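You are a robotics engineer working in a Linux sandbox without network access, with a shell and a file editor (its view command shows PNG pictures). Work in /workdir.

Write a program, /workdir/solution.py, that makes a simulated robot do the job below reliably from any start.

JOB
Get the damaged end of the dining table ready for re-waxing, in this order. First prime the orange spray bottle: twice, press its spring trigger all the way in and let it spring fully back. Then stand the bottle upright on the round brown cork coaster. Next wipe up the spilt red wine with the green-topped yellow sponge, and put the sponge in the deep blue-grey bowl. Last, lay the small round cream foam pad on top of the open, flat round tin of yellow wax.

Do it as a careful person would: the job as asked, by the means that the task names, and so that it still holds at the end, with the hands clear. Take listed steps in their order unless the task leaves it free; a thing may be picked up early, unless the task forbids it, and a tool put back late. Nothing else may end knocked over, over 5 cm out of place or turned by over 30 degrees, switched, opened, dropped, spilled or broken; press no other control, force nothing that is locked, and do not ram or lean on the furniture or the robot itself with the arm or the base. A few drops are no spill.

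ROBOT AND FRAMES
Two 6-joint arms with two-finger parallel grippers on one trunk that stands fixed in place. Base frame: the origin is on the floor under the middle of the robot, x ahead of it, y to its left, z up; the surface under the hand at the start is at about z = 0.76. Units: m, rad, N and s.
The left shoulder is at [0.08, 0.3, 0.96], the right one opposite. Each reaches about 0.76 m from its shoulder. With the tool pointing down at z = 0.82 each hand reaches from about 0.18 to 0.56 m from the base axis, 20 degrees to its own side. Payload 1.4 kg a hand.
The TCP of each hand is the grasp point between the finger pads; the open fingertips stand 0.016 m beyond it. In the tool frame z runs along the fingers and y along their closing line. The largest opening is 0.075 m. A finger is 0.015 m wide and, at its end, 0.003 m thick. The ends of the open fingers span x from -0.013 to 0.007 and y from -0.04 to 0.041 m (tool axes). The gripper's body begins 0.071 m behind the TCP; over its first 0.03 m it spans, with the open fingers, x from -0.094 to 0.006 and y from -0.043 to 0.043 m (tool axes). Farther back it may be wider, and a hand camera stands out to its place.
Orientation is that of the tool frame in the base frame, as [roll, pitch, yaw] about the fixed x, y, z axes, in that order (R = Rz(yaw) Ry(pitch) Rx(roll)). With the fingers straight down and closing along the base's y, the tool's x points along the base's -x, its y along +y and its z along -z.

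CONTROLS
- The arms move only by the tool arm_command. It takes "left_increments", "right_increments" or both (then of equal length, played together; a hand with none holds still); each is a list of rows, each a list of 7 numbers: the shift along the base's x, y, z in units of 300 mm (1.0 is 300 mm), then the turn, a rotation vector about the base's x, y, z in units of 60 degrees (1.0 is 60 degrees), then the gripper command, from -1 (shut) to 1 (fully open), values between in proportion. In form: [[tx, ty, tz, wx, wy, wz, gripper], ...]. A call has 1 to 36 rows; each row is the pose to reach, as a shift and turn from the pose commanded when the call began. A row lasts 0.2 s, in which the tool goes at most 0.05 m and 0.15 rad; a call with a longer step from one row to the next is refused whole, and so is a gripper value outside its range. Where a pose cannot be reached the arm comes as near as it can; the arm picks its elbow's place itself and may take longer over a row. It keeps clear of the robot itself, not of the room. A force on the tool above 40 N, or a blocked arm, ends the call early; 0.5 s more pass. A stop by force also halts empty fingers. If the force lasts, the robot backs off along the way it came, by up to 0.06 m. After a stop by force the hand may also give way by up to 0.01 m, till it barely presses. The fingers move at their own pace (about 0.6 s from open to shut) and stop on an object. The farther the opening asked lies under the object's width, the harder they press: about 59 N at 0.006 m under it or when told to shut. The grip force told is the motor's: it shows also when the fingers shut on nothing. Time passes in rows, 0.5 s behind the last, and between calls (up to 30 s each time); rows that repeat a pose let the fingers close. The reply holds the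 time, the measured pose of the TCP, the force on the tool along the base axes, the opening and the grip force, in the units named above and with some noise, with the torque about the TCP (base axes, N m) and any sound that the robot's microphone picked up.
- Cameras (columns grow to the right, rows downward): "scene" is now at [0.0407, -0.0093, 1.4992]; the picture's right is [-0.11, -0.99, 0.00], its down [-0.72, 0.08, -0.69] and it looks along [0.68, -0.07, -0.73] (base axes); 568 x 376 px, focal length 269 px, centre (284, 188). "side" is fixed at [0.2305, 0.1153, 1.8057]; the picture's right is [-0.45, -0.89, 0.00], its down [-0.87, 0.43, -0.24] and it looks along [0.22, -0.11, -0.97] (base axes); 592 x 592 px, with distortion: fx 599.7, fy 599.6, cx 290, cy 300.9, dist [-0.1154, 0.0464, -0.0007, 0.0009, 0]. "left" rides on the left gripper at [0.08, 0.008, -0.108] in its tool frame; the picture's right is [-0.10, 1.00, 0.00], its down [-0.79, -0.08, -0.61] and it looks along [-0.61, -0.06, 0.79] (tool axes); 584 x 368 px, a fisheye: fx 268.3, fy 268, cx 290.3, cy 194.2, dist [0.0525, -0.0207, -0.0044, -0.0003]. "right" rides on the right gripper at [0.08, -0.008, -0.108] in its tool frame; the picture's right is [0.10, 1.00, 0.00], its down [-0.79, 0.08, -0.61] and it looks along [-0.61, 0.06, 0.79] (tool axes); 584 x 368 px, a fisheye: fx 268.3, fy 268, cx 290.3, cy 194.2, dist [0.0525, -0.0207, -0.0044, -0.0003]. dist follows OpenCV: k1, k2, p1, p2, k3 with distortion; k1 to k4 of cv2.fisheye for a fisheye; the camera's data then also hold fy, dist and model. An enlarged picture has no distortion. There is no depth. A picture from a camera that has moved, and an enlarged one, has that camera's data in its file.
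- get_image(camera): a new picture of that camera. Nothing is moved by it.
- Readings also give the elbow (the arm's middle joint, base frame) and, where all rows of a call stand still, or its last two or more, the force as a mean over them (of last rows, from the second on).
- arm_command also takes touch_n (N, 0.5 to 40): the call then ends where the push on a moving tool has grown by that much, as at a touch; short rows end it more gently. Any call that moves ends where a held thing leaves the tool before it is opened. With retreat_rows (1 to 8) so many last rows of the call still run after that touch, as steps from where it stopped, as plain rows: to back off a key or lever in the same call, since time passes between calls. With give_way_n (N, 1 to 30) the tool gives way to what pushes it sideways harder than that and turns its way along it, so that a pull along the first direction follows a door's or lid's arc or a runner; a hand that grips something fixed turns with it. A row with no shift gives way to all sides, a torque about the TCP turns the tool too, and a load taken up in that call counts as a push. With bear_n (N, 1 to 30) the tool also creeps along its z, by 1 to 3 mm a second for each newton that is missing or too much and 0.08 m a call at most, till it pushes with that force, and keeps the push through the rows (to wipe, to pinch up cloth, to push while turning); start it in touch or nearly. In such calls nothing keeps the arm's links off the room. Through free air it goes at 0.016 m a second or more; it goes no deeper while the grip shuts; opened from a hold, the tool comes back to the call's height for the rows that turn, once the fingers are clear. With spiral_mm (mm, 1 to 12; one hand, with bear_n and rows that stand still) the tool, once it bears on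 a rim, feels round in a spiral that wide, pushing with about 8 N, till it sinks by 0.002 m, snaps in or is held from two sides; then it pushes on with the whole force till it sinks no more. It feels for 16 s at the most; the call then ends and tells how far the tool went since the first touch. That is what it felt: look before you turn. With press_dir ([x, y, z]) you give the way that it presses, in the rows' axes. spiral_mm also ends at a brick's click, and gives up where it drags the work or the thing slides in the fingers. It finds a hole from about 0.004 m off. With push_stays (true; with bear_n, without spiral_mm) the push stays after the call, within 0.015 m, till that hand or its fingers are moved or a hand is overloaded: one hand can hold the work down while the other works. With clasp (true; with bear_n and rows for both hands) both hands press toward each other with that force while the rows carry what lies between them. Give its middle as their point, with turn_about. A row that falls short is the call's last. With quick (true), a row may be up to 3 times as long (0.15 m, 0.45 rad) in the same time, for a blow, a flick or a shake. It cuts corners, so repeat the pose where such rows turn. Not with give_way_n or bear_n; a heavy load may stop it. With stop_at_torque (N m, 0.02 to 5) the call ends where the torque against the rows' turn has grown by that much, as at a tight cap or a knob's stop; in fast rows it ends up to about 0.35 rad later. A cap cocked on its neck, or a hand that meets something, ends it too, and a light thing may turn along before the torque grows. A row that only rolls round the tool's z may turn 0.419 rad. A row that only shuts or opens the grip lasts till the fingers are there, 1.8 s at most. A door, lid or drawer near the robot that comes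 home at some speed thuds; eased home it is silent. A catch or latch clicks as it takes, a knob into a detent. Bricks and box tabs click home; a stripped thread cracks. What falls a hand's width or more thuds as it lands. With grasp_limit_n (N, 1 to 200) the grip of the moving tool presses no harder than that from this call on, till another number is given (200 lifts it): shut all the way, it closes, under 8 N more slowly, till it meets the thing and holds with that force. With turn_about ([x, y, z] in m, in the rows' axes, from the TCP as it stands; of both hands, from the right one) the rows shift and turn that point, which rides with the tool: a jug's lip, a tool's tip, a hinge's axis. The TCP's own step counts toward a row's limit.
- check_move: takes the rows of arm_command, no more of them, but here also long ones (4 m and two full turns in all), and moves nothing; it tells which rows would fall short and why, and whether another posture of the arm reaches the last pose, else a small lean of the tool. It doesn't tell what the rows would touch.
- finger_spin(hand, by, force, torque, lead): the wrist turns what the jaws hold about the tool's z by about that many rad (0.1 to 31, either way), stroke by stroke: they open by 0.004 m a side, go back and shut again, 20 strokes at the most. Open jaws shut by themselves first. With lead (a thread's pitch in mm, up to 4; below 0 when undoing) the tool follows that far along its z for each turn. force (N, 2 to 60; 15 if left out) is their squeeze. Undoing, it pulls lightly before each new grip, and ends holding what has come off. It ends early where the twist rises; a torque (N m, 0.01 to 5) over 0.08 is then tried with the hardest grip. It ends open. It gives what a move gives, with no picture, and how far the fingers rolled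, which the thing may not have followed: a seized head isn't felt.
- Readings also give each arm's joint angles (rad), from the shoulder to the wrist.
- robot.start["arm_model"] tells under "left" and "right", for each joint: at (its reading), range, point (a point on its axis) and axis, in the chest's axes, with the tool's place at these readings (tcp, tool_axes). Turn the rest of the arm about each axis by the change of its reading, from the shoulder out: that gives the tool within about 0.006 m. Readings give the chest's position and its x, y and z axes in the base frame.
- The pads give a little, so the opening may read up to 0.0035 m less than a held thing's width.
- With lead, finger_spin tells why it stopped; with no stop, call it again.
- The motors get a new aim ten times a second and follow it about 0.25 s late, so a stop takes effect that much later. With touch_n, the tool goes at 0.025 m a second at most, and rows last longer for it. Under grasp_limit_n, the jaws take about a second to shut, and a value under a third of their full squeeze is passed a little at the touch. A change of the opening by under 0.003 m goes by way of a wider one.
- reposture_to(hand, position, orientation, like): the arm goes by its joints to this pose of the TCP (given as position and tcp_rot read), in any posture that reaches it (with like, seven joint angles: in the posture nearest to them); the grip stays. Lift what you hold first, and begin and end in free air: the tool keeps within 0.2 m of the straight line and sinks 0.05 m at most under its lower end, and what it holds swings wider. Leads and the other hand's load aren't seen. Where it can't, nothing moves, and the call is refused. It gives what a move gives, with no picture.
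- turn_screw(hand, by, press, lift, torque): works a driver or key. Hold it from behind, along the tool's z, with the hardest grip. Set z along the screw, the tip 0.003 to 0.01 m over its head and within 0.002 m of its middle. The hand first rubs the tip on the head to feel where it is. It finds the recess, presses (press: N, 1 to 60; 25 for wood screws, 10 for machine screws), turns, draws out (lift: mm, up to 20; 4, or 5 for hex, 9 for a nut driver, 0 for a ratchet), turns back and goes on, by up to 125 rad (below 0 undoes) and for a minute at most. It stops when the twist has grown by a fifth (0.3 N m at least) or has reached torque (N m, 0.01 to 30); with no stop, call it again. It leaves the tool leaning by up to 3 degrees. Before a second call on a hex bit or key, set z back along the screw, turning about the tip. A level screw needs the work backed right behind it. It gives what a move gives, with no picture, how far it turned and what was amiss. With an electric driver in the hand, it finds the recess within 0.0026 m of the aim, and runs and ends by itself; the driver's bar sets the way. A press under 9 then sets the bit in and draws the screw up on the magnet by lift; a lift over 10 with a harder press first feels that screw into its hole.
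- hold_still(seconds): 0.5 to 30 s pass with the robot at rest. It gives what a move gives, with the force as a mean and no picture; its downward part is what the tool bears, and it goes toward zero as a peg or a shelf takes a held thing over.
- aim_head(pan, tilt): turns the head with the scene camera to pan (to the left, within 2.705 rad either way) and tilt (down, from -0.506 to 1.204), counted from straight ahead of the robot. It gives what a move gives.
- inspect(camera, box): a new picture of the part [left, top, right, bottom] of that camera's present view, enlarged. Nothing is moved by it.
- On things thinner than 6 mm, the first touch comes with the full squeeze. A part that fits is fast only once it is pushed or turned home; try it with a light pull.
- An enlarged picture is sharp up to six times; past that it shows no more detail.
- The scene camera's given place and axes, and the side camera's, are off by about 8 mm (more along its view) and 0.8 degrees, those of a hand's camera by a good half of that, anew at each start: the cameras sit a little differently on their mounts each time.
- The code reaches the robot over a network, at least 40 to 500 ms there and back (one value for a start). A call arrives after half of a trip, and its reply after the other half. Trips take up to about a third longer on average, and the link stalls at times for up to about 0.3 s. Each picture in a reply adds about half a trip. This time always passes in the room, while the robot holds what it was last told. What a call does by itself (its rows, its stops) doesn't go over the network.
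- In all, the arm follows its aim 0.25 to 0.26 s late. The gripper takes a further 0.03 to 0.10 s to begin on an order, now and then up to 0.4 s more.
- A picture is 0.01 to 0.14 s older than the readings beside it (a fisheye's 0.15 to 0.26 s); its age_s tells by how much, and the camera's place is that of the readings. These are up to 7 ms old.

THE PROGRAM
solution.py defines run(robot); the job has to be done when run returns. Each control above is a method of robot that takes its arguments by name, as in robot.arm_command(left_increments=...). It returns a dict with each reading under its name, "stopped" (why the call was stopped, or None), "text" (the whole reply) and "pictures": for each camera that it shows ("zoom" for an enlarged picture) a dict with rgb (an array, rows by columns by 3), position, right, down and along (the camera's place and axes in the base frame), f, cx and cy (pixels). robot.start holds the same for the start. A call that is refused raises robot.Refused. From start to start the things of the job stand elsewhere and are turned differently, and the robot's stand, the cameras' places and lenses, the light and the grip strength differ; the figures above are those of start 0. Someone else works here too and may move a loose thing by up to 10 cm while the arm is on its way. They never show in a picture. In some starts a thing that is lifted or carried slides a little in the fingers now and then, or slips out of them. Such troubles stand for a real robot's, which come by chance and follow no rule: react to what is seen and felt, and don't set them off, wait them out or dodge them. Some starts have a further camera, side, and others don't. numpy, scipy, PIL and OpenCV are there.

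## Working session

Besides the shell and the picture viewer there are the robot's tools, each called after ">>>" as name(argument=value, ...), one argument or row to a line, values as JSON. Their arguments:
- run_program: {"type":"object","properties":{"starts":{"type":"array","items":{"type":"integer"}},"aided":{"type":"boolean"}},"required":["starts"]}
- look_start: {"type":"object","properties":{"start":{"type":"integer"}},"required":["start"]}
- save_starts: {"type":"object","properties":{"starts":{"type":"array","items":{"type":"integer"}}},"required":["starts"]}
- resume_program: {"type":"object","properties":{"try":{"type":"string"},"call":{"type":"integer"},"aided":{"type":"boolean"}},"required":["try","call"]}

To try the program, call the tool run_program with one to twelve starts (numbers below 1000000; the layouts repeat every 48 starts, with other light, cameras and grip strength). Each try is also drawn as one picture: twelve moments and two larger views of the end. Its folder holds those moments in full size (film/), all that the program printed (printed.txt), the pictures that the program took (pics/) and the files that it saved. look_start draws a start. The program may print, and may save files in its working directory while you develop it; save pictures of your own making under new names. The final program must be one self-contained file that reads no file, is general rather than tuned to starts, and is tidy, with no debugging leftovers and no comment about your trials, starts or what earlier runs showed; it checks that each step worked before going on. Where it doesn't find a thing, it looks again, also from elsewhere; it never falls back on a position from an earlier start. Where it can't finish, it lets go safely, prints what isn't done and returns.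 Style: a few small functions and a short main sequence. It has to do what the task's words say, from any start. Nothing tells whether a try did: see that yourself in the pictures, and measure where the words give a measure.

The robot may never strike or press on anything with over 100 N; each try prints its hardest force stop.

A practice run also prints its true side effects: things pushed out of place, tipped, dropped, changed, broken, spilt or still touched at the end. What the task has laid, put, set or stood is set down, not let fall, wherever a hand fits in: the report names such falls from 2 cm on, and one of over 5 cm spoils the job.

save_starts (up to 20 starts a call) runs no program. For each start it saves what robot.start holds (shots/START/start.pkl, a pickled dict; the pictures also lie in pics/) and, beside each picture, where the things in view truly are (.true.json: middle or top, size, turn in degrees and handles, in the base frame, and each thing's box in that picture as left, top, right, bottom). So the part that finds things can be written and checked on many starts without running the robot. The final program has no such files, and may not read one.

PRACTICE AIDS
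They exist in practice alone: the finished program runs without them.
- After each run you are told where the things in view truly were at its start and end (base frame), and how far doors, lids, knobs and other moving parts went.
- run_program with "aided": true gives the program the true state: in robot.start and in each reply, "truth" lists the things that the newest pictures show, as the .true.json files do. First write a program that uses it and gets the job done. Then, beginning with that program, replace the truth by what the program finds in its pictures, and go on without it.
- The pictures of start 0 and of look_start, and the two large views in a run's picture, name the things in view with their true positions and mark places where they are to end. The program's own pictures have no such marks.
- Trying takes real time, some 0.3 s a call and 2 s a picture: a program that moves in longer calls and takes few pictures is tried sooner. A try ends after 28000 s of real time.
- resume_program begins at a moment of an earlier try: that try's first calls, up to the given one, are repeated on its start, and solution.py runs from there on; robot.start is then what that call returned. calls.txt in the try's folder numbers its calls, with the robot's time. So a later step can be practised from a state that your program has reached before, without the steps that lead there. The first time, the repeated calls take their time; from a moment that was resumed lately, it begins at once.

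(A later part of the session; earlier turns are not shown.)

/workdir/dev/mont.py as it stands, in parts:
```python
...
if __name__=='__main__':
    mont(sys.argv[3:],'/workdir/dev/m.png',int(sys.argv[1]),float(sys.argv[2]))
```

>>> run_program(
  starts=[268,269,270,271,272,273,274,275,276,277,278,279],
)

```text
start 268: the program ran to its end; ended at 482 s after 283 calls; force stops 0; side effects: spray tipped; sponge was laid on the spill, not wiped over it; picture: runs/033_start268/film.png
truly, at the start (base frame, m): small spray bottle trigger middle [0.514, 0.278, 0.94], turned to -0.0 degrees (shut 0.0, open 20.0); small spray bottle middle [0.517, 0.247, 0.872], turned -84.0 degrees; coaster top [0.634, 0.303, 0.766], turned -75.0 degrees; sponge middle [0.481, -0.027, 0.776]; slop bowl middle [0.457, -0.183, 0.803], turned -12.0 degrees; round foam wax pad middle [0.649, 0.015, 0.772]; furniture wax tin middle [0.664, 0.152, 0.771], turned -138.0 degrees; wax tin lid middle [0.48, -0.37, 0.764], turned 180.0 degrees; pepper mill middle [0.645, -0.17, 0.85], turned -180.0 degrees; butter dish lid middle [0.665, -0.35, 0.796], turned -90.0 degrees; butter dish middle [0.665, -0.35, 0.768], turned -90.0 degrees; salt shaker middle [0.705, -0.19, 0.804], turned -180.0 degrees; remote off button middle [0.8, -0.308, 0.77], slid to -0.0 (shut 0.0, open 0.002); remote dim button middle [0.8, -0.331, 0.77], slid to -0.0 (shut 0.0, open 0.002); candle remote middle [0.8, -0.33, 0.764], turned -180.0 degrees; remote on button middle [0.8, -0.353, 0.77], slid to -0.0 (shut 0.0, open 0.002)
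truly, at the end (base frame, m): small spray bottle trigger middle [0.718, 0.319, 0.776], turned to -0.0 degrees (shut 0.0, open 20.0); small spray bottle middle [0.674, 0.259, 0.782], turned -60.0 degrees; coaster top [0.63, 0.314, 0.766], turned -78.0 degrees; sponge middle [0.481, -0.027, 0.776]; slop bowl middle [0.457, -0.183, 0.803], turned -12.0 degrees; round foam wax pad middle [0.649, 0.015, 0.772]; furniture wax tin middle [0.685, 0.111, 0.771], turned -154.0 degrees
truly, parts that move: small spray bottle trigger turns from 0 (shut) to 20 (open) degrees: -0 at the start, -0 to -0 on the way, -0 at the end; remote off button slides from 0 (shut) to 2 (open) mm: -0 at the start, -0 to -0 on the way, -0 at the end; remote dim button slides from 0 (shut) to 2 (open) mm: -0 at the start, -0 to -0 on the way, -0 at the end; remote on button slides from 0 (shut) to 2 (open) mm: -0 at the start, -0 to -0 on the way, -0 at the end
Trying to prime the bottle: the trigger did not go all the way in
Trying to prime the bottle: the bottle was not found
Trying to prime the bottle: the bottle is no longer where it was seen
Trying to prime the bottle: the bottle was not found
Trying to prime the bottle: the bottle was not found
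Trying to prime the bottle: the bottle was not found
Not done: prime the bottle; stand the bottle on the coaster; find the spill; wipe up the wine; put the sponge in the bowl; lay the pad on the tin; leave the bottle standing on the coaster

start 269: the program ran to its end; ended at 426 s after 259 calls; force stops 0; side effects: none; picture: runs/033_start269/film.png
truly, at the start (base frame, m): small spray bottle trigger middle [0.388, 0.166, 0.94], turned to -0.0 degrees (shut 0.0, open 20.0); small spray bottle middle [0.406, 0.191, 0.872], turned 54.0 degrees; coaster top [0.573, 0.108, 0.766], turned 52.0 degrees; sponge middle [0.453, -0.07, 0.776]; slop bowl middle [0.432, -0.26, 0.803], turned 4.0 degrees; round foam wax pad middle [0.601, -0.144, 0.772]; furniture wax tin middle [0.612, -0.045, 0.771], turned -91.0 degrees; wax tin lid middle [0.43, -0.42, 0.764], turned 180.0 degrees; pepper mill middle [0.595, -0.22, 0.85], turned -180.0 degrees; butter dish lid middle [0.615, -0.4, 0.796], turned -90.0 degrees; butter dish middle [0.615, -0.4, 0.768], turned -90.0 degrees; salt shaker middle [0.655, -0.24, 0.804], turned -180.0 degrees; coaster middle [0.573, 0.108, 0.763], turned 52.0 degrees; candle remote middle [0.75, -0.38, 0.764], turned -180.0 degrees; soup spoon middle [0.74, -0.14, 0.769], turned -88.0 degrees; water jug middle [0.81, 0.26, 0.865], turned 20.0 degrees
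truly, at the end (base frame, m): small spray bottle trigger middle [0.533, 0.12, 0.946], turned to -0.0 degrees (shut 0.0, open 20.0); small spray bottle middle [0.564, 0.119, 0.878], turned -2.0 degrees; coaster top [0.573, 0.108, 0.766], turned 52.0 degrees; sponge middle [0.434, -0.26, 0.796]; slop bowl middle [0.432, -0.26, 0.803], turned 4.0 degrees; round foam wax pad middle [0.617, -0.045, 0.792]; furniture wax tin middle [0.612, -0.045, 0.771], turned -91.0 degrees
truly, parts that move: small spray bottle trigger turns from 0 (shut) to 20 (open) degrees: -0 at the start, -0 to 20 on the way, -0 at the end; remote off button slides from 0 (shut) to 2 (open) mm: -0 at the start, -0 to -0 on the way, -0 at the end
The job is done.

start 270: the program ran to its end; ended at 415 s after 265 calls; force stops 0; side effects: none; picture: runs/033_start270/film.png
truly, at the start (base frame, m): small spray bottle trigger middle [0.41, 0.191, 0.94], turned to -0.0 degrees (shut 0.0, open 20.0); small spray bottle middle [0.437, 0.204, 0.872], turned 26.0 degrees; coaster top [0.618, 0.271, 0.766], turned -92.0 degrees; sponge middle [0.532, -0.082, 0.776]; slop bowl middle [0.38, -0.248, 0.803], turned -166.0 degrees; round foam wax pad middle [0.723, 0.012, 0.772]; furniture wax tin middle [0.593, 0.104, 0.771], turned 51.0 degrees; wax tin lid middle [0.43, -0.42, 0.764], turned 180.0 degrees; pepper mill middle [0.595, -0.22, 0.85], turned -180.0 degrees; butter dish lid middle [0.615, -0.4, 0.796], turned -90.0 degrees; butter dish middle [0.615, -0.4, 0.768], turned -90.0 degrees; salt shaker middle [0.655, -0.24, 0.804], turned -180.0 degrees; coaster middle [0.618, 0.271, 0.763], turned -92.0 degrees; remote off button middle [0.75, -0.358, 0.77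], slid to -0.0 (shut 0.0, open 0.002); remote dim button middle [0.75, -0.381, 0.77], slid to -0.0 (shut 0.0, open 0.002); candle remote middle [0.75, -0.38, 0.764], turned -180.0 degrees
truly, at the end (base frame, m): small spray bottle trigger middle [0.578, 0.255, 0.946], turned to -0.0 degrees (shut 0.0, open 20.0); small spray bottle middle [0.607, 0.264, 0.878], turned 17.0 degrees; coaster top [0.618, 0.271, 0.766], turned -92.0 degrees; sponge middle [0.381, -0.247, 0.796]; slop bowl middle [0.38, -0.248, 0.803], turned -166.0 degrees; round foam wax pad middle [0.616, 0.107, 0.793]; furniture wax tin middle [0.602, 0.107, 0.771], turned 56.0 degrees
truly, parts that move: small spray bottle trigger turns from 0 (shut) to 20 (open) degrees: -0 at the start, -0 to 20 on the way, -0 at the end; remote off button slides from 0 (shut) to 2 (open) mm: -0 at the start, -0 to -0 on the way, -0 at the end; remote dim button slides from 0 (shut) to 2 (open) mm: -0 at the start, -0 to -0 on the way, -0 at the end; remote on button slides from 0 (shut) to 2 (open) mm: -0 at the start, -0 to -0 on the way, -0 at the end
Trying to stand the bottle on the coaster: the bottle is not held well
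The job is done.

start 271: the program ran to its end; ended at 393 s after 232 calls; force stops 0; side effects: none; picture: runs/033_start271/film.png
truly, at the start (base frame, m): small spray bottle trigger middle [0.38, 0.21, 0.94], turned to -0.0 degrees (shut 0.0, open 20.0); small spray bottle middle [0.409, 0.201, 0.872], turned -17.0 degrees; coaster top [0.613, 0.288, 0.766], turned -169.0 degrees; sponge middle [0.37, -0.063, 0.776]; slop bowl middle [0.371, -0.252, 0.803], turned 177.0 degrees; round foam wax pad middle [0.602, -0.089, 0.772]; furniture wax tin middle [0.66, 0.077, 0.771], turned 51.0 degrees; wax tin lid middle [0.43, -0.42, 0.764], turned 180.0 degrees; pepper mill middle [0.595, -0.22, 0.85], turned -180.0 degrees; coaster middle [0.613, 0.288, 0.763], turned -169.0 degrees; butter dish lid middle [0.615, -0.4, 0.796], turned -90.0 degrees; butter dish middle [0.615, -0.4, 0.768], turned -90.0 degrees; salt shaker middle [0.655, -0.24, 0.804], turned -180.0 degrees; remote off button middle [0.75, -0.358, 0.77], slid to -0.0 (shut 0.0, open 0.002); remote dim button middle [0.75, -0.381, 0.77], slid to -0.0 (shut 0.0, open 0.002); candle remote middle [0.75, -0.38, 0.764], turned -180.0 degrees
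truly, at the end (base frame, m): small spray bottle trigger middle [0.573, 0.303, 0.946], turned to -0.0 degrees (shut 0.0, open 20.0); small spray bottle middle [0.602, 0.294, 0.878], turned -16.0 degrees; coaster top [0.613, 0.288, 0.766], turned -169.0 degrees; sponge middle [0.37, -0.254, 0.796]; slop bowl middle [0.371, -0.252, 0.803], turned 177.0 degrees; round foam wax pad middle [0.658, 0.077, 0.792]; furniture wax tin middle [0.66, 0.077, 0.771], turned 51.0 degrees
truly, parts that move: small spray bottle trigger turns from 0 (shut) to 20 (open) degrees: -0 at the start, -0 to 20 on the way, -0 at the end; remote off button slides from 0 (shut) to 2 (open) mm: -0 at the start, -0 to -0 on the way, -0 at the end; remote dim button slides from 0 (shut) to 2 (open) mm: -0 at the start, -0 to -0 on the way, -0 at the end; remote on button slides from 0 (shut) to 2 (open) mm: -0 at the start, -0 to -0 on the way, -0 at the end
The job is done.

start 272: the program ran to its end; ended at 579 s after 349 calls; force stops 0; side effects: spray tipped; spray on the floor; spray was dropped, not set down; sponge was laid on the spill, not wiped over it; picture: runs/033_start272/film.png
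truly, at the start (base frame, m): small spray bottle trigger middle [0.359, -0.055, 0.94], turned to -0.0 degrees (shut 0.0, open 20.0); small spray bottle middle [0.348, -0.027, 0.872], turned 113.0 degrees; coaster top [0.453, 0.207, 0.766], turned -100.0 degrees; sponge middle [0.496, -0.209, 0.776]; slop bowl middle [0.612, -0.305, 0.803], turned 39.0 degrees; round foam wax pad middle [0.658, -0.083, 0.772]; furniture wax tin middle [0.733, 0.124, 0.771], turned -34.0 degrees; coaster middle [0.453, 0.207, 0.763], turned -100.0 degrees; water jug middle [0.601, 0.332, 0.865], turned 65.0 degrees; pepper mill middle [0.788, -0.159, 0.85], turned -135.0 degrees; folded napkin middle [0.747, 0.513, 0.762], its own corners [[0.747, 0.655, 0.761], [0.742, 0.651, 0.762], [0.749, 0.646, 0.763], [0.752, 0.647, 0.764]], 26% lying open; wax tin lid middle [0.813, -0.417, 0.764], turned -135.0 degrees; soup bowl middle [0.827, 0.332, 0.783], turned -95.0 degrees
truly, at the end (base frame, m): small spray bottle trigger middle [0.153, -0.545, 0.016], turned to -0.0 degrees (shut 0.0, open 20.0); small spray bottle middle [0.227, -0.537, 0.022], turned -59.0 degrees; coaster top [0.453, 0.207, 0.766], turned -100.0 degrees; sponge middle [0.496, -0.209, 0.776]; slop bowl middle [0.612, -0.305, 0.803], turned 39.0 degrees; round foam wax pad middle [0.658, -0.083, 0.772]; furniture wax tin middle [0.733, 0.124, 0.771], turned -34.0 degrees
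truly, parts that move: small spray bottle trigger turns from 0 (shut) to 20 (open) degrees: -0 at the start, -0 to 20 on the way, -0 at the end
Trying to stand the bottle on the coaster: the bottle was not found
Trying to stand the bottle on the coaster: the bottle was not found
Trying to stand the bottle on the coaster: the bottle was not found
Trying to stand the bottle on the coaster: the bottle was not found
Trying to stand the bottle on the coaster: the bottle was not found
Trying to stand the bottle on the coaster: the bottle was not found
Not done: stand the bottle on the coaster; find the spill; wipe up the wine; put the sponge in the bowl; lay the pad on the tin; leave the bottle standing on the coaster

start 273: the program ran to its end; ended at 440 s after 219 calls; force stops 0; side effects: spray tipped; spray on the floor; sponge was laid on the spill, not wiped over it; picture: runs/033_start273/film.png
truly, at the start (base frame, m): small spray bottle trigger middle [0.406, 0.22, 0.94], turned to -0.0 degrees (shut 0.0, open 20.0); small spray bottle middle [0.409, 0.189, 0.872], turned -84.0 degrees; coaster top [0.659, 0.24, 0.766], turned -162.0 degrees; sponge middle [0.396, -0.079, 0.776]; slop bowl middle [0.454, -0.292, 0.803], turned 151.0 degrees; round foam wax pad middle [0.685, -0.1, 0.772]; furniture wax tin middle [0.638, 0.026, 0.771], turned -149.0 degrees; wax tin lid middle [0.48, -0.47, 0.764], turned 180.0 degrees; pepper mill middle [0.645, -0.27, 0.85], turned -180.0 degrees; coaster middle [0.659, 0.24, 0.763], turned -162.0 degrees; butter dish lid middle [0.665, -0.45, 0.796], turned -90.0 degrees; salt shaker middle [0.705, -0.29, 0.804], turned -180.0 degrees; butter dish middle [0.665, -0.45, 0.768], turned -90.0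 degrees; soup spoon middle [0.79, -0.19, 0.769], turned -88.0 degrees; remote off button middle [0.8, -0.408, 0.77], slid to -0.0 (shut 0.0, open 0.002); remote dim button middle [0.8, -0.431, 0.77], slid to -0.0 (shut 0.0, open 0.002)
truly, at the end (base frame, m): small spray bottle trigger middle [0.253, 0.042, 0.016], turned to -0.0 degrees (shut 0.0, open 20.0); small spray bottle middle [0.308, 0.092, 0.022], turned 108.0 degrees; coaster top [0.659, 0.24, 0.766], turned -162.0 degrees; sponge middle [0.396, -0.079, 0.776]; slop bowl middle [0.454, -0.292, 0.803], turned 151.0 degrees; round foam wax pad middle [0.685, -0.1, 0.772]; furniture wax tin middle [0.638, 0.026, 0.771], turned -149.0 degrees
truly, parts that move: small spray bottle trigger turns from 0 (shut) to 20 (open) degrees: -0 at the start, -0 to -0 on the way, -0 at the end; remote off button slides from 0 (shut) to 2 (open) mm: -0 at the start, -0 to -0 on the way, -0 at the end; remote dim button slides from 0 (shut) to 2 (open) mm: -0 at the start, -0 to -0 on the way, -0 at the end
Trying to prime the bottle: stopped in row 10 (right hand): the arm was blocked (hand on something outside); the commanded pose is now the measured one
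Trying to prime the bottle: the bottle was not found
Trying to prime the bottle: the bottle was not found
Trying to prime the bottle: the bottle was not found
Trying to prime the bottle: the bottle was not found
Trying to prime the bottle: the bottle was not found
Not done: prime the bottle; stand the bottle on the coaster; find the spill; wipe up the wine; put the sponge in the bowl; lay the pad on the tin; leave the bottle standing on the coaster

start 274: the program ran to its end; ended at 601 s after 357 calls; force stops 0; side effects: none; picture: runs/033_start274/film.png
truly, at the start (base frame, m): small spray bottle middle [0.557, 0.276, 0.872], turned -127.0 degrees; coaster top [0.729, 0.093, 0.766], turned -59.0 degrees; sponge middle [0.359, 0.024, 0.776]; slop bowl middle [0.274, -0.141, 0.803], turned -52.0 degrees; round foam wax pad middle [0.478, -0.14, 0.772]; furniture wax tin middle [0.573, -0.013, 0.771], turned 13.0 degrees; butter dish lid middle [0.293, -0.364, 0.796], turned -135.0 degrees; butter dish middle [0.293, -0.364, 0.768], turned -135.0 degrees; pepper mill middle [0.407, -0.223, 0.85], turned 135.0 degrees; salt shaker middle [0.435, -0.279, 0.804], turned 135.0 degrees; remote off button middle [0.418, -0.43, 0.77], slid to -0.0 (shut 0.0, open 0.002); wax tin lid middle [0.148, -0.247, 0.764], turned 135.0 degrees; remote dim button middle [0.402, -0.446, 0.77], slid to -0.0 (shut 0.0, open 0.002); candle remote middle [0.403, -0.445, 0.764], turned 135.0 degrees; remote on button middle [0.386, -0.462, 0.77], slid to -0.0 (shut 0.0, open 0.002); soup spoon middle [0.566, -0.269, 0.769], turned -133.0 degrees
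truly, at the end (base frame, m): small spray bottle trigger middle [0.743, 0.059, 0.946], turned to -0.0 degrees (shut 0.0, open 20.0); small spray bottle middle [0.728, 0.085, 0.878], turned 120.0 degrees; coaster top [0.729, 0.093, 0.766], turned -59.0 degrees; sponge middle [0.275, -0.145, 0.807]; slop bowl middle [0.274, -0.141, 0.803], turned -52.0 degrees; round foam wax pad middle [0.574, -0.013, 0.792]; furniture wax tin middle [0.573, -0.013, 0.771], turned 13.0 degrees
truly, parts that move: remote off button slides from 0 (shut) to 2 (open) mm: -0 at the start, -0 to -0 on the way, -0 at the end; remote dim button slides from 0 (shut) to 2 (open) mm: -0 at the start, -0 to -0 on the way, -0 at the end; remote on button slides from 0 (shut) to 2 (open) mm: -0 at the start, -0 to -0 on the way, -0 at the end; small spray bottle trigger turns from 0 (shut) to 20 (open) degrees: -0 at the start, -0 to 20 on the way, -0 at the end
Trying to prime the bottle: the bottle is no longer where it was seen
Trying to prime the bottle: the trigger did not go all the way in
The job is done.

start 275: the program ran to its end; ended at 423 s after 279 calls; force stops 0; side effects: none; picture: runs/033_start275/film.png
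truly, at the start (base frame, m): small spray bottle trigger middle [0.362, 0.208, 0.94], turned to -0.0 degrees (shut 0.0, open 20.0); small spray bottle middle [0.393, 0.209, 0.872], turned 4.0 degrees; coaster top [0.601, 0.154, 0.766], turned -108.0 degrees; sponge middle [0.593, -0.021, 0.776]; slop bowl middle [0.478, -0.193, 0.803], turned -144.0 degrees; round foam wax pad middle [0.699, -0.083, 0.772]; furniture wax tin middle [0.726, 0.146, 0.771], turned -174.0 degrees; wax tin lid middle [0.48, -0.37, 0.764], turned 180.0 degrees; coaster middle [0.601, 0.154, 0.763], turned -108.0 degrees; pepper mill middle [0.645, -0.17, 0.85], turned -180.0 degrees; butter dish lid middle [0.665, -0.35, 0.796], turned -90.0 degrees; butter dish middle [0.665, -0.35, 0.768], turned -90.0 degrees; salt shaker middle [0.705, -0.19, 0.804], turned -180.0 degrees; remote off button middle [0.8, -0.308, 0.77], slid to -0.0 (shut 0.0, open 0.002); remote dim button middle [0.8, -0.331, 0.77], slid to -0.0 (shut 0.0, open 0.002); candle remote middle [0.8, -0.33, 0.764], turned -180.0 degrees
truly, at the end (base frame, m): small spray bottle trigger middle [0.558, 0.163, 0.946], turned to -0.0 degrees (shut 0.0, open 20.0); small spray bottle middle [0.589, 0.163, 0.878], turned -2.0 degrees; coaster top [0.601, 0.153, 0.766], turned -108.0 degrees; sponge middle [0.48, -0.193, 0.797]; slop bowl middle [0.474, -0.192, 0.803], turned -139.0 degrees; round foam wax pad middle [0.719, 0.144, 0.792]; furniture wax tin middle [0.725, 0.145, 0.771], turned -174.0 degrees
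truly, parts that move: small spray bottle trigger turns from 0 (shut) to 20 (open) degrees: -0 at the start, -0 to 20 on the way, -0 at the end; remote off button slides from 0 (shut) to 2 (open) mm: -0 at the start, -0 to -0 on the way, -0 at the end; remote dim button slides from 0 (shut) to 2 (open) mm: -0 at the start, -0 to -0 on the way, -0 at the end; remote on button slides from 0 (shut) to 2 (open) mm: -0 at the start, -0 to -0 on the way, -0 at the end
The job is done.

start 276: the program ran to its end; ended at 480 s after 228 calls; force stops 0; side effects: none; picture: runs/033_start276/film.png
truly, at the start (base frame, m): small spray bottle trigger middle [0.457, 0.132, 0.94], turned to -0.0 degrees (shut 0.0, open 20.0); small spray bottle middle [0.428, 0.121, 0.872], turned -159.0 degrees; coaster top [0.624, 0.199, 0.766], turned 160.0 degrees; sponge middle [0.427, -0.108, 0.776]; slop bowl middle [0.422, -0.276, 0.803], turned -94.0 degrees; round foam wax pad middle [0.621, -0.135, 0.772]; furniture wax tin middle [0.587, -0.01, 0.771], turned 79.0 degrees; pepper mill middle [0.595, -0.27, 0.85], turned -180.0 degrees; wax tin lid middle [0.43, -0.47, 0.764], turned 180.0 degrees; salt shaker middle [0.655, -0.29, 0.804], turned -180.0 degrees; butter dish lid middle [0.615, -0.45, 0.796], turned -90.0 degrees; coaster middle [0.624, 0.199, 0.763], turned 160.0 degrees; butter dish middle [0.615, -0.45, 0.768], turned -90.0 degrees; soup spoon middle [0.74, -0.19, 0.769], turned -88.0 degrees; remote off button middle [0.75, -0.408, 0.77], slid to -0.0 (shut 0.0, open 0.002); remote dim button middle [0.75, -0.431, 0.77], slid to -0.0 (shut 0.0, open 0.002)
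truly, at the end (base frame, m): small spray bottle middle [0.63, 0.201, 0.878], turned -180.0 degrees; coaster top [0.624, 0.199, 0.766], turned 160.0 degrees; sponge middle [0.426, -0.278, 0.797]; slop bowl middle [0.422, -0.276, 0.803], turned -94.0 degrees; round foam wax pad middle [0.596, -0.006, 0.792]; furniture wax tin middle [0.587, -0.01, 0.771], turned 79.0 degrees
truly, parts that move: small spray bottle trigger turns from 0 (shut) to 20 (open) degrees: -0 at the start, -0 to 20 on the way, -0 at the end; remote off button slides from 0 (shut) to 2 (open) mm: -0 at the start, -0 to -0 on the way, -0 at the end; remote dim button slides from 0 (shut) to 2 (open) mm: -0 at the start, -0 to -0 on the way, -0 at the end; remote on button slides from 0 (shut) to 2 (open) mm: -0 at the start, -0 to -0 on the way, -0 at the end
The job is done.

start 277: the program ran to its end; ended at 428 s after 277 calls; force stops 0; side effects: none; picture: runs/033_start277/film.png
truly, at the start (base frame, m): small spray bottle trigger middle [0.417, 0.201, 0.94], turned to -0.0 degrees (shut 0.0, open 20.0); small spray bottle middle [0.408, 0.231, 0.872], turned 106.0 degrees; coaster top [0.618, 0.25, 0.766], turned 167.0 degrees; sponge middle [0.361, -0.079, 0.776]; slop bowl middle [0.4, -0.251, 0.803], turned 64.0 degrees; round foam wax pad middle [0.636, -0.106, 0.772]; furniture wax tin middle [0.674, 0.091, 0.771], turned 71.0 degrees; wax tin lid middle [0.43, -0.42, 0.764], turned 180.0 degrees; coaster middle [0.618, 0.25, 0.763], turned 167.0 degrees; pepper mill middle [0.595, -0.22, 0.85], turned -180.0 degrees; butter dish lid middle [0.615, -0.4, 0.796], turned -90.0 degrees; butter dish middle [0.615, -0.4, 0.768], turned -90.0 degrees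; salt shaker middle [0.655, -0.24, 0.804], turned -180.0 degrees; water jug middle [0.81, 0.26, 0.865], turned 20.0 degrees; remote off button middle [0.75, -0.358, 0.77], slid to -0.0 (shut 0.0, open 0.002); remote dim button middle [0.75, -0.381, 0.77], slid to -0.0 (shut 0.0, open 0.002)
truly, at the end (base frame, m): small spray bottle trigger middle [0.649, 0.233, 0.946], turned to -0.0 degrees (shut 0.0, open 20.0); small spray bottle middle [0.62, 0.241, 0.878], turned 166.0 degrees; coaster top [0.618, 0.25, 0.766], turned 167.0 degrees; sponge middle [0.401, -0.254, 0.797]; slop bowl middle [0.4, -0.251, 0.803], turned 64.0 degrees; round foam wax pad middle [0.674, 0.092, 0.792]; furniture wax tin middle [0.674, 0.091, 0.771], turned 71.0 degrees
truly, parts that move: small spray bottle trigger turns from 0 (shut) to 20 (open) degrees: -0 at the start, -0 to 20 on the way, -0 at the end; remote off button slides from 0 (shut) to 2 (open) mm: -0 at the start, -0 to -0 on the way, -0 at the end; remote dim button slides from 0 (shut) to 2 (open) mm: -0 at the start, -0 to -0 on the way, -0 at the end; remote on button slides from 0 (shut) to 2 (open) mm: -0 at the start, -0 to -0 on the way, -0 at the end
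The job is done.

start 278: the program ran to its end; ended at 588 s after 303 calls; force stops 0; side effects: none; picture: runs/033_start278/film.png
truly, at the start (base frame, m): small spray bottle trigger middle [0.331, 0.15, 0.94], turned to -0.0 degrees (shut 0.0, open 20.0); small spray bottle middle [0.337, 0.12, 0.872], turned -79.0 degrees; coaster top [0.61, 0.137, 0.766], turned -30.0 degrees; sponge middle [0.478, -0.102, 0.776]; slop bowl middle [0.413, -0.283, 0.803], turned 66.0 degrees; round foam wax pad middle [0.632, -0.141, 0.772]; furniture wax tin middle [0.66, 0.0, 0.771], turned 2.0 degrees; wax tin lid middle [0.43, -0.47, 0.764], turned 180.0 degrees; pepper mill middle [0.595, -0.27, 0.85], turned -180.0 degrees; salt shaker middle [0.655, -0.29, 0.804], turned -180.0 degrees; butter dish lid middle [0.615, -0.45, 0.796], turned -90.0 degrees; butter dish middle [0.615, -0.45, 0.768], turned -90.0 degrees; coaster middle [0.61, 0.137, 0.763], turned -30.0 degrees; soup spoon middle [0.74, -0.19, 0.769], turned -88.0 degrees; remote off button middle [0.75, -0.408, 0.77], slid to -0.0 (shut 0.0, open 0.002); remote dim button middle [0.75, -0.431, 0.77], slid to -0.0 (shut 0.0, open 0.002)
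truly, at the end (base frame, m): small spray bottle trigger middle [0.569, 0.143, 0.946], turned to -0.0 degrees (shut 0.0, open 20.0); small spray bottle middle [0.599, 0.135, 0.878], turned -15.0 degrees; coaster top [0.61, 0.137, 0.766], turned -30.0 degrees; sponge middle [0.412, -0.284, 0.796]; slop bowl middle [0.413, -0.283, 0.803], turned 66.0 degrees; round foam wax pad middle [0.659, 0.0, 0.792]; furniture wax tin middle [0.66, 0.0, 0.771], turned 2.0 degrees
truly, parts that move: small spray bottle trigger turns from 0 (shut) to 20 (open) degrees: -0 at the start, -0 to 20 on the way, -0 at the end; remote off button slides from 0 (shut) to 2 (open) mm: -0 at the start, -0 to -0 on the way, -0 at the end; remote dim button slides from 0 (shut) to 2 (open) mm: -0 at the start, -0 to -0 on the way, -0 at the end; remote on button slides from 0 (shut) to 2 (open) mm: -0 at the start, -0 to -0 on the way, -0 at the end
Trying to prime the bottle: the bottle is no longer where it was seen
Trying to prime the bottle: the bottle is no longer where it was seen
Trying to prime the bottle: the bottle is no longer where it was seen
The job is done.

start 279: the program ran to its end; ended at 476 s after 286 calls; force stops 0; side effects: none; picture: runs/033_start279/film.png
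truly, at the start (base frame, m): small spray bottle trigger middle [0.364, 0.242, 0.94], turned to -0.0 degrees (shut 0.0, open 20.0); small spray bottle middle [0.387, 0.221, 0.872], turned -43.0 degrees; coaster top [0.633, 0.192, 0.766], turned -107.0 degrees; sponge middle [0.361, -0.067, 0.776]; slop bowl middle [0.4, -0.238, 0.803], turned 18.0 degrees; round foam wax pad middle [0.652, -0.102, 0.772]; furniture wax tin middle [0.597, 0.058, 0.771], turned -162.0 degrees; wax tin lid middle [0.43, -0.42, 0.764], turned 180.0 degrees; pepper mill middle [0.595, -0.22, 0.85], turned -180.0 degrees; butter dish lid middle [0.615, -0.4, 0.796], turned -90.0 degrees; butter dish middle [0.615, -0.4, 0.768], turned -90.0 degrees; salt shaker middle [0.655, -0.24, 0.804], turned -180.0 degrees; coaster middle [0.633, 0.192, 0.763], turned -107.0 degrees; remote off button middle [0.75, -0.358, 0.77], slid to -0.0 (shut 0.0, open 0.002); remote dim button middle [0.75, -0.381, 0.77], slid to -0.0 (shut 0.0, open 0.002); candle remote middle [0.75, -0.38, 0.764], turned -180.0 degrees
truly, at the end (base frame, m): small spray bottle trigger middle [0.599, 0.199, 0.946], turned to -0.0 degrees (shut 0.0, open 20.0); small spray bottle middle [0.629, 0.192, 0.878], turned -13.0 degrees; coaster top [0.634, 0.192, 0.766], turned -107.0 degrees; sponge middle [0.402, -0.24, 0.796]; slop bowl middle [0.4, -0.238, 0.803], turned 18.0 degrees; round foam wax pad middle [0.602, 0.061, 0.792]; furniture wax tin middle [0.597, 0.058, 0.771], turned -162.0 degrees
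truly, parts that move: small spray bottle trigger turns from 0 (shut) to 20 (open) degrees: -0 at the start, -0 to 20 on the way, -0 at the end; remote off button slides from 0 (shut) to 2 (open) mm: -0 at the start, -0 to -0 on the way, -0 at the end; remote dim button slides from 0 (shut) to 2 (open) mm: -0 at the start, -0 to -0 on the way, -0 at the end; remote on button slides from 0 (shut) to 2 (open) mm: -0 at the start, -0 to -0 on the way, -0 at the end
Trying to stand the bottle on the coaster: the bottle did not come to rest in the middle of the coaster
The job is done.
```

View /workdir/runs/033_start268/film.png

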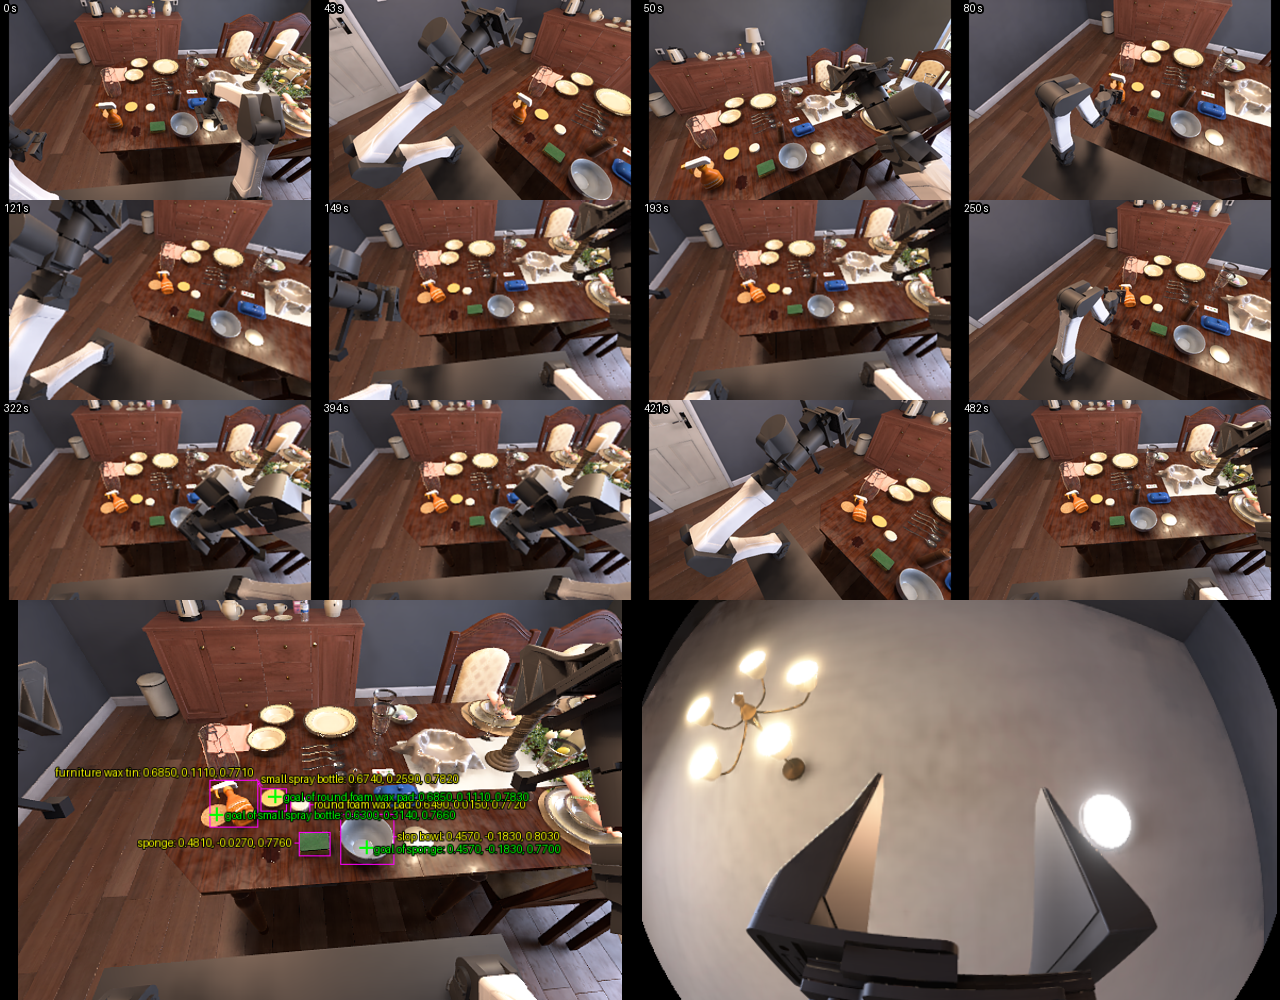

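```bash
cd /workdir/runs/033_start268; ls; ls pics | head -100 | tr '\n' ' '; echo; cut -c1-170 calls.txt | sed -n 1,110p; cat /workdir/dev/build.sh; ls /workdir/dev
```

```text
calls.txt
film
film.png
pics
printed.txt
solution.py
000_left.json 000_left.png 000_right.json 000_right.png 000_scene.json 000_scene.png 000_side.json 000_side.png 009_left.json 009_left.png 017_right.json 017_right.png 019_scene.json 019_scene.png 021_scene.json 021_scene.png 023_scene.json 023_scene.png 025_scene.json 025_scene.png 027_scene.json 027_scene.png 029_scene.json 029_scene.png 031_scene.json 031_scene.png 034_scene.json 034_scene.png 035_zoom.json 035_zoom.png 036_zoom.json 036_zoom.png 037_zoom.json 037_zoom.png 038_zoom.json 038_zoom.png 039_zoom.json 039_zoom.png 040_zoom.json 040_zoom.png 041_zoom.json 041_zoom.png 043_scene.json 043_scene.png 044_zoom.json 044_zoom.png 048_scene.json 048_scene.png 049_zoom.json 049_zoom.png 052_left.json 052_left.png 062_left.json 062_left.png 068_left.json 068_left.png 073_left.json 073_left.png 079_scene.json 079_scene.png 080_zoom.json 080_zoom.png 081_zoom.json 081_zoom.png 082_zoom.json 082_zoom.png 083_zoom.json 083_zoom.png 086_scene.json 086_scene.png 087_zoom.json 087_zoom.png 088_zoom.json 088_zoom.png 089_zoom.json 089_zoom.png 090_zoom.json 090_zoom.png 091_zoom.json 091_zoom.png 094_scene.json 094_scene.png 095_zoom.json 095_zoom.png 096_zoom.json 096_zoom.png 097_zoom.json 097_zoom.png 098_zoom.json 098_zoom.png 099_zoom.json 099_zoom.png 102_left.json 102_left.png 103_zoom.json 103_zoom.png 104_zoom.json 104_zoom.png 105_zoom.json 105_zoom.png 
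1 4.5 s arm_command
2 6.1 s arm_command
3 9.3 s arm_command
4 17.4 s arm_command
5 18.8 s arm_command
6 20.1 s arm_command
7 20.2 s get_image
8 25.5 s arm_command
9 28.8 s arm_command
10 36.0 s arm_command
11 37.6 s arm_command
12 38.9 s arm_command
13 39.0 s get_image
14 40.7 s aim_head
15 40.8 s get_image
16 42.8 s aim_head
17 43.0 s get_image
18 44.4 s aim_head
19 44.5 s get_image
20 46.1 s aim_head
21 46.3 s get_image
22 47.9 s aim_head
23 48.0 s get_image
24 49.6 s aim_head
25 49.8 s get_image
26 51.2 s aim_head
27 51.3 s get_image
28 64.1 s aim_head
29 64.3 s get_image
30 64.5 s inspect
31 65.8 s inspect
32 66.5 s inspect
33 66.8 s inspect
34 67.0 s inspect
35 67.4 s inspect
36 67.7 s inspect
37 69.2 s aim_head
38 69.4 s get_image
39 69.6 s inspect
40 79.0 s arm_command
41 80.2 s aim_head
42 80.3 s get_image
43 80.5 s inspect
44 82.8 s arm_command
45 83.6 s arm_command
46 83.8 s get_image
47 86.0 s arm_command
48 87.1 s arm_command
49 88.3 s arm_command
50 89.6 s arm_command
51 90.6 s arm_command
52 92.1 s arm_command
53 92.9 s arm_command
54 93.0 s get_image
55 98.2 s arm_command
56 99.2 s arm_command
57 100.0 s arm_command
58 100.9 s arm_command
59 101.0 s get_image
60 106.1 s arm_command
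61 107.8 s arm_command
62 108.7 s arm_command
63 108.8 s get_image
64 113.2 s arm_command
65 121.3 s arm_command
66 122.4 s aim_head
67 122.6 s get_image
68 122.8 s inspect
69 124.0 s inspect
70 125.2 s inspect
71 126.5 s inspect
72 129.1 s aim_head
73 129.2 s get_image
74 129.5 s inspect
75 130.7 s inspect
76 131.8 s inspect
77 132.9 s inspect
78 134.4 s inspect
79 137.3 s aim_head
80 137.4 s get_image
81 137.7 s inspect
82 138.9 s inspect
83 140.2 s inspect
84 141.5 s inspect
85 142.8 s inspect
86 149.4 s arm_command
87 149.6 s get_image
88 149.9 s inspect
89 151.2 s inspect
90 152.4 s inspect
91 153.8 s inspect
92 155.1 s inspect
93 156.6 s inspect
94 158.0 s inspect
95 159.4 s inspect
96 160.8 s inspect
97 167.8 s arm_command
98 174.4 s arm_command
99 174.6 s get_image
100 174.9 s inspect
101 176.4 s inspect
102 177.7 s inspect
103 179.1 s inspect
104 180.4 s inspect
105 181.6 s inspect
106 182.9 s inspect
107 184.3 s inspect
108 185.8 s inspect
109 193.3 s arm_command
110 194.8 s aim_head
#!/bin/bash
# build.sh [extra file]: development build with the call trace
cd /workdir/dev; cat src/*.py $1 spy.py > ../solution.py; python3 -m py_compile ../solution.py
aims.py
bsearch.py
btrk.pkl
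btrk.py
build.sh
c_view.bak
common.py
e1.py
ed.py
elb.py
ev.sh
exp.py
f0.txt
f1.txt
feas.py
feas2.py
feas3.py
feas_new.txt
fin.py
final.py
final_v1.py
first.py
flex.py
gaps.sh
held.py
inhand.py
jq.py
jumps.py
kin.py
lag.py
lib.py
ln.sh
m.png
m0.png
m1.png
mont.py
mounts.pkl
padland.py
pic.py
pinchfit.py
plan_test.py
relief.pkl
research.py
retrk.py
rounds.pkl
roundset.py
sag.py
scores.py
soft.pkl
soft.py
sp1.py
sp2.py
sp3.py
spotev.py
spy.py
src
src_ctx2
src_ctx3
src_ctx4
src_ctx5
src_ctx6
t.py
t1x.py
t2.py
t2.sh
tb.py
tb.sh
tinev.py
tinset.pkl
tinset.py
tr.sh
trk.py
trkev.py
trkset.pkl
trkset.py
vis.py
wiped.py
x_look.py
x_moved.py
x_over.py
```

```bash
cd /workdir/dev; cat mont.py; cat spy.py; cat > mm.py <<'EOF'
import sys,cv2,numpy as np,glob
d=glob.glob('/workdir/runs/'+sys.argv[1])[0]
ims=[]
for n in sys.argv[2:]:
    f=glob.glob(f'{d}/pics/{int(n):03d}_*.png')[0]
    im=cv2.imread(f); s=min(584/im.shape[1],368/im.shape[0]); im=cv2.resize(im,None,fx=s,fy=s)
    c=np.zeros((368,584,3),np.uint8); c[:im.shape[0],:im.shape[1]]=im[:368,:584]
    cv2.putText(c,f.split('/')[-1],(5,18),0,0.6,(0,255,255),2); ims.append(c)
cols=3 if len(ims)>4 else 2
while len(ims)%cols: ims.append(ims[0]*0)
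cv2.imwrite('/workdir/dev/m.png',np.vstack([np.hstack(ims[i:i+cols]) for i in range(0,len(ims),cols)]))
EOF
python3 mm.py 033_start268 44 49 52 62 68 73
```

```text
import sys
from PIL import Image, ImageDraw
def mont(files,out,cols=3,scale=1.0):
    ims=[Image.open(f).convert('RGB') if isinstance(f,str) else Image.fromarray(f) for f in files]
    w=max(i.width for i in ims); h=max(i.height for i in ims)
    rows=(len(ims)+cols-1)//cols
    M=Image.new('RGB',(w*min(cols,len(ims)),h*rows))
    for k,i in enumerate(ims):
        M.paste(i,(w*(k%cols),h*(k//cols)))
        if isinstance(files[k],str): ImageDraw.Draw(M).text((w*(k%cols)+3,h*(k//cols)+3),'/'.join(files[k].replace('pics/','').split('/')[-2:]),fill=(0,255,0))
    if scale!=1: M=M.resize((int(M.width*scale),int(M.height*scale)),Image.LANCZOS)
    M.save(out)
if __name__=='__main__':
    mont(sys.argv[3:],'/workdir/dev/m.png',int(sys.argv[1]),float(sys.argv[2]))

import pickle as _pickle, sys as _sys, traceback as _tb, time as _time
_LOG=[]; _F=open('trace.txt','w')
np.set_printoptions(precision=3,suppress=True,linewidth=200)
def dbg(*a):
    a=[round(float(x),3) if isinstance(x,(float,np.floating)) else x for x in a]
    print('   #',*a,file=_F,flush=True)
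def keep(tag,x):
    _LOG.append((tag,x))
def peek(scene,arm):
    scene.robot.get_image(camera=arm.side)
_SHORT={'small spray bottle':'bot','small spray bottle trigger':'trig','sponge':'spo','slop bowl':'bowl','round foam wax pad':'pad','furniture wax tin':'tin','coaster':'coa'}
_SEEN={}
def _truth(r):
    for t in r.get('truth',[]):
        n=_SHORT.get(t['name'])
        if not n: continue
        x=[t['now']] if 'now' in t else [t.get('centre',t.get('top')),t.get('yaw'),t.get('tilt'),t.get('top_z')]
        x=[a for a in x if a is not None]; k=(n,'top' in t)
        if _SEEN.get(k,x)!=x: print('      T',n,*x,file=_F)
        _SEEN[k]=x
class _Spy:
    def __init__(s,robot):
        s._r=robot; s.start=robot.start; s.Refused=robot.Refused; s.n=0; s.last=robot.start
        _LOG.append(('start',robot.start))
    def __getattr__(s,name):
        f=getattr(s._r,name)
        def g(**kw):
            st=[fr.name for fr in _tb.extract_stack()[:-1] if 'solution' in fr.filename and fr.name not in('run','_run','<module>','<lambda>','<listcomp>','play','send')]
            r=f(**kw); s.n+=1
            if 'time_s' in r: s.last=r
            r2=dict(r); r2['n']=s.n; r2['stack']=st; r2['kw']=kw; r2['state']={k:v for k,v in s.last.items() if k.startswith(('left_','right_'))}
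            _LOG.append((name,r2))
            line='%d %s %s'%(s.n,r.get('time_s',''),'>'.join(st[-3:]))
            if name=='arm_command':
                for side in ('left','right'):
                    if side+'_increments' in kw:
                        rows=kw[side+'_increments']
                        line+=' %s n%d d%s p%s F%s gap %.4f/%.1f'%(side[0].upper(),len(rows),np.round(np.array(rows[-1][:3])*300,1),np.array(r[side+'_position']),np.array(r[side+'_contact_force']),r[side+'_finger_gap'],r[side+'_grasp_force'])
                line+=' '+' '.join('%s=%s'%x for x in kw.items() if 'increments' not in x[0])
            else: line+=' %s %s'%(name,' '.join('%s=%s'%(k,np.round(v,2) if not isinstance(v,str) else v) for k,v in kw.items()))
            if name not in('inspect','get_image'):
                extra=[l for l in r['text'].split('\n') if not l.startswith(('time_s','left_','right_','chest','head pan','left joints','right joints','stops so far'))]
                if extra or r['stopped']: line+=' !! %s %s'%(r['stopped'] or '',extra or '')
            print(line,file=_F,flush=True); _truth(r)
            return r
        return g
_run=run
def run(robot):
    try: _run(_Spy(robot))
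    finally:
        dbg('cpu',_time.process_time())
        _pickle.dump(_LOG,open('log.pkl','wb'))
```

View /workdir/dev/m.png

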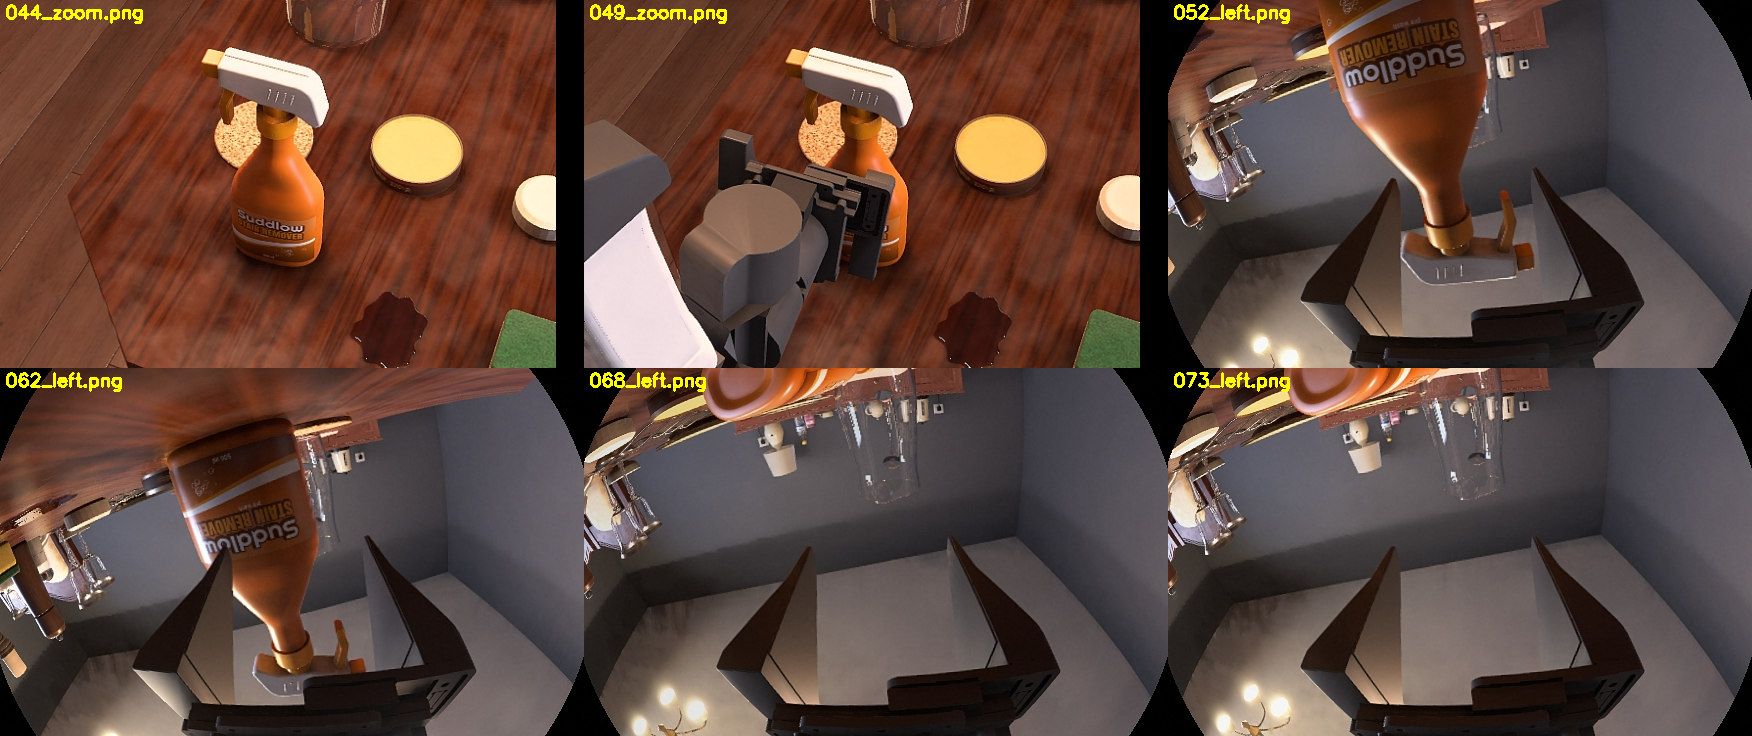

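```bash
cd /workdir/runs; for s in 272 273; do ls 033_start$s/pics | grep png | sed -n 20,75p | tr '\n' ' '; echo; echo; done
```

```text
040_zoom.png 041_zoom.png 043_scene.png 044_zoom.png 049_scene.png 050_zoom.png 053_left.png 063_left.png 069_left.png 073_left.png 079_left.png 086_left.png 093_left.png 101_left.png 108_scene.png 109_zoom.png 110_zoom.png 111_zoom.png 113_scene.png 114_zoom.png 115_zoom.png 116_zoom.png 117_zoom.png 118_zoom.png 119_zoom.png 122_scene.png 123_zoom.png 124_zoom.png 125_zoom.png 126_zoom.png 127_zoom.png 130_left.png 131_zoom.png 132_zoom.png 133_zoom.png 134_zoom.png 135_zoom.png 136_zoom.png 137_zoom.png 138_zoom.png 143_right.png 144_zoom.png 145_zoom.png 146_zoom.png 147_zoom.png 148_zoom.png 149_zoom.png 150_zoom.png 151_zoom.png 155_scene.png 156_zoom.png 157_zoom.png 158_zoom.png 160_scene.png 161_zoom.png 162_zoom.png 

042_zoom.png 043_zoom.png 046_scene.png 047_zoom.png 052_scene.png 053_zoom.png 054_zoom.png 065_scene.png 066_zoom.png 068_scene.png 069_zoom.png 070_zoom.png 071_zoom.png 072_zoom.png 075_scene.png 076_zoom.png 077_zoom.png 078_zoom.png 079_zoom.png 080_zoom.png 084_left.png 085_zoom.png 086_zoom.png 087_zoom.png 088_zoom.png 089_zoom.png 091_zoom.png 092_zoom.png 093_zoom.png 097_right.png 098_zoom.png 099_zoom.png 101_zoom.png 102_zoom.png 103_zoom.png 104_zoom.png 108_scene.png 109_zoom.png 111_scene.png 112_zoom.png 113_zoom.png 114_zoom.png 116_scene.png 117_zoom.png 118_zoom.png 119_zoom.png 120_zoom.png 121_zoom.png 124_left.png 125_zoom.png 126_zoom.png 127_zoom.png 128_zoom.png 129_zoom.png 130_zoom.png 134_right.png 
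```

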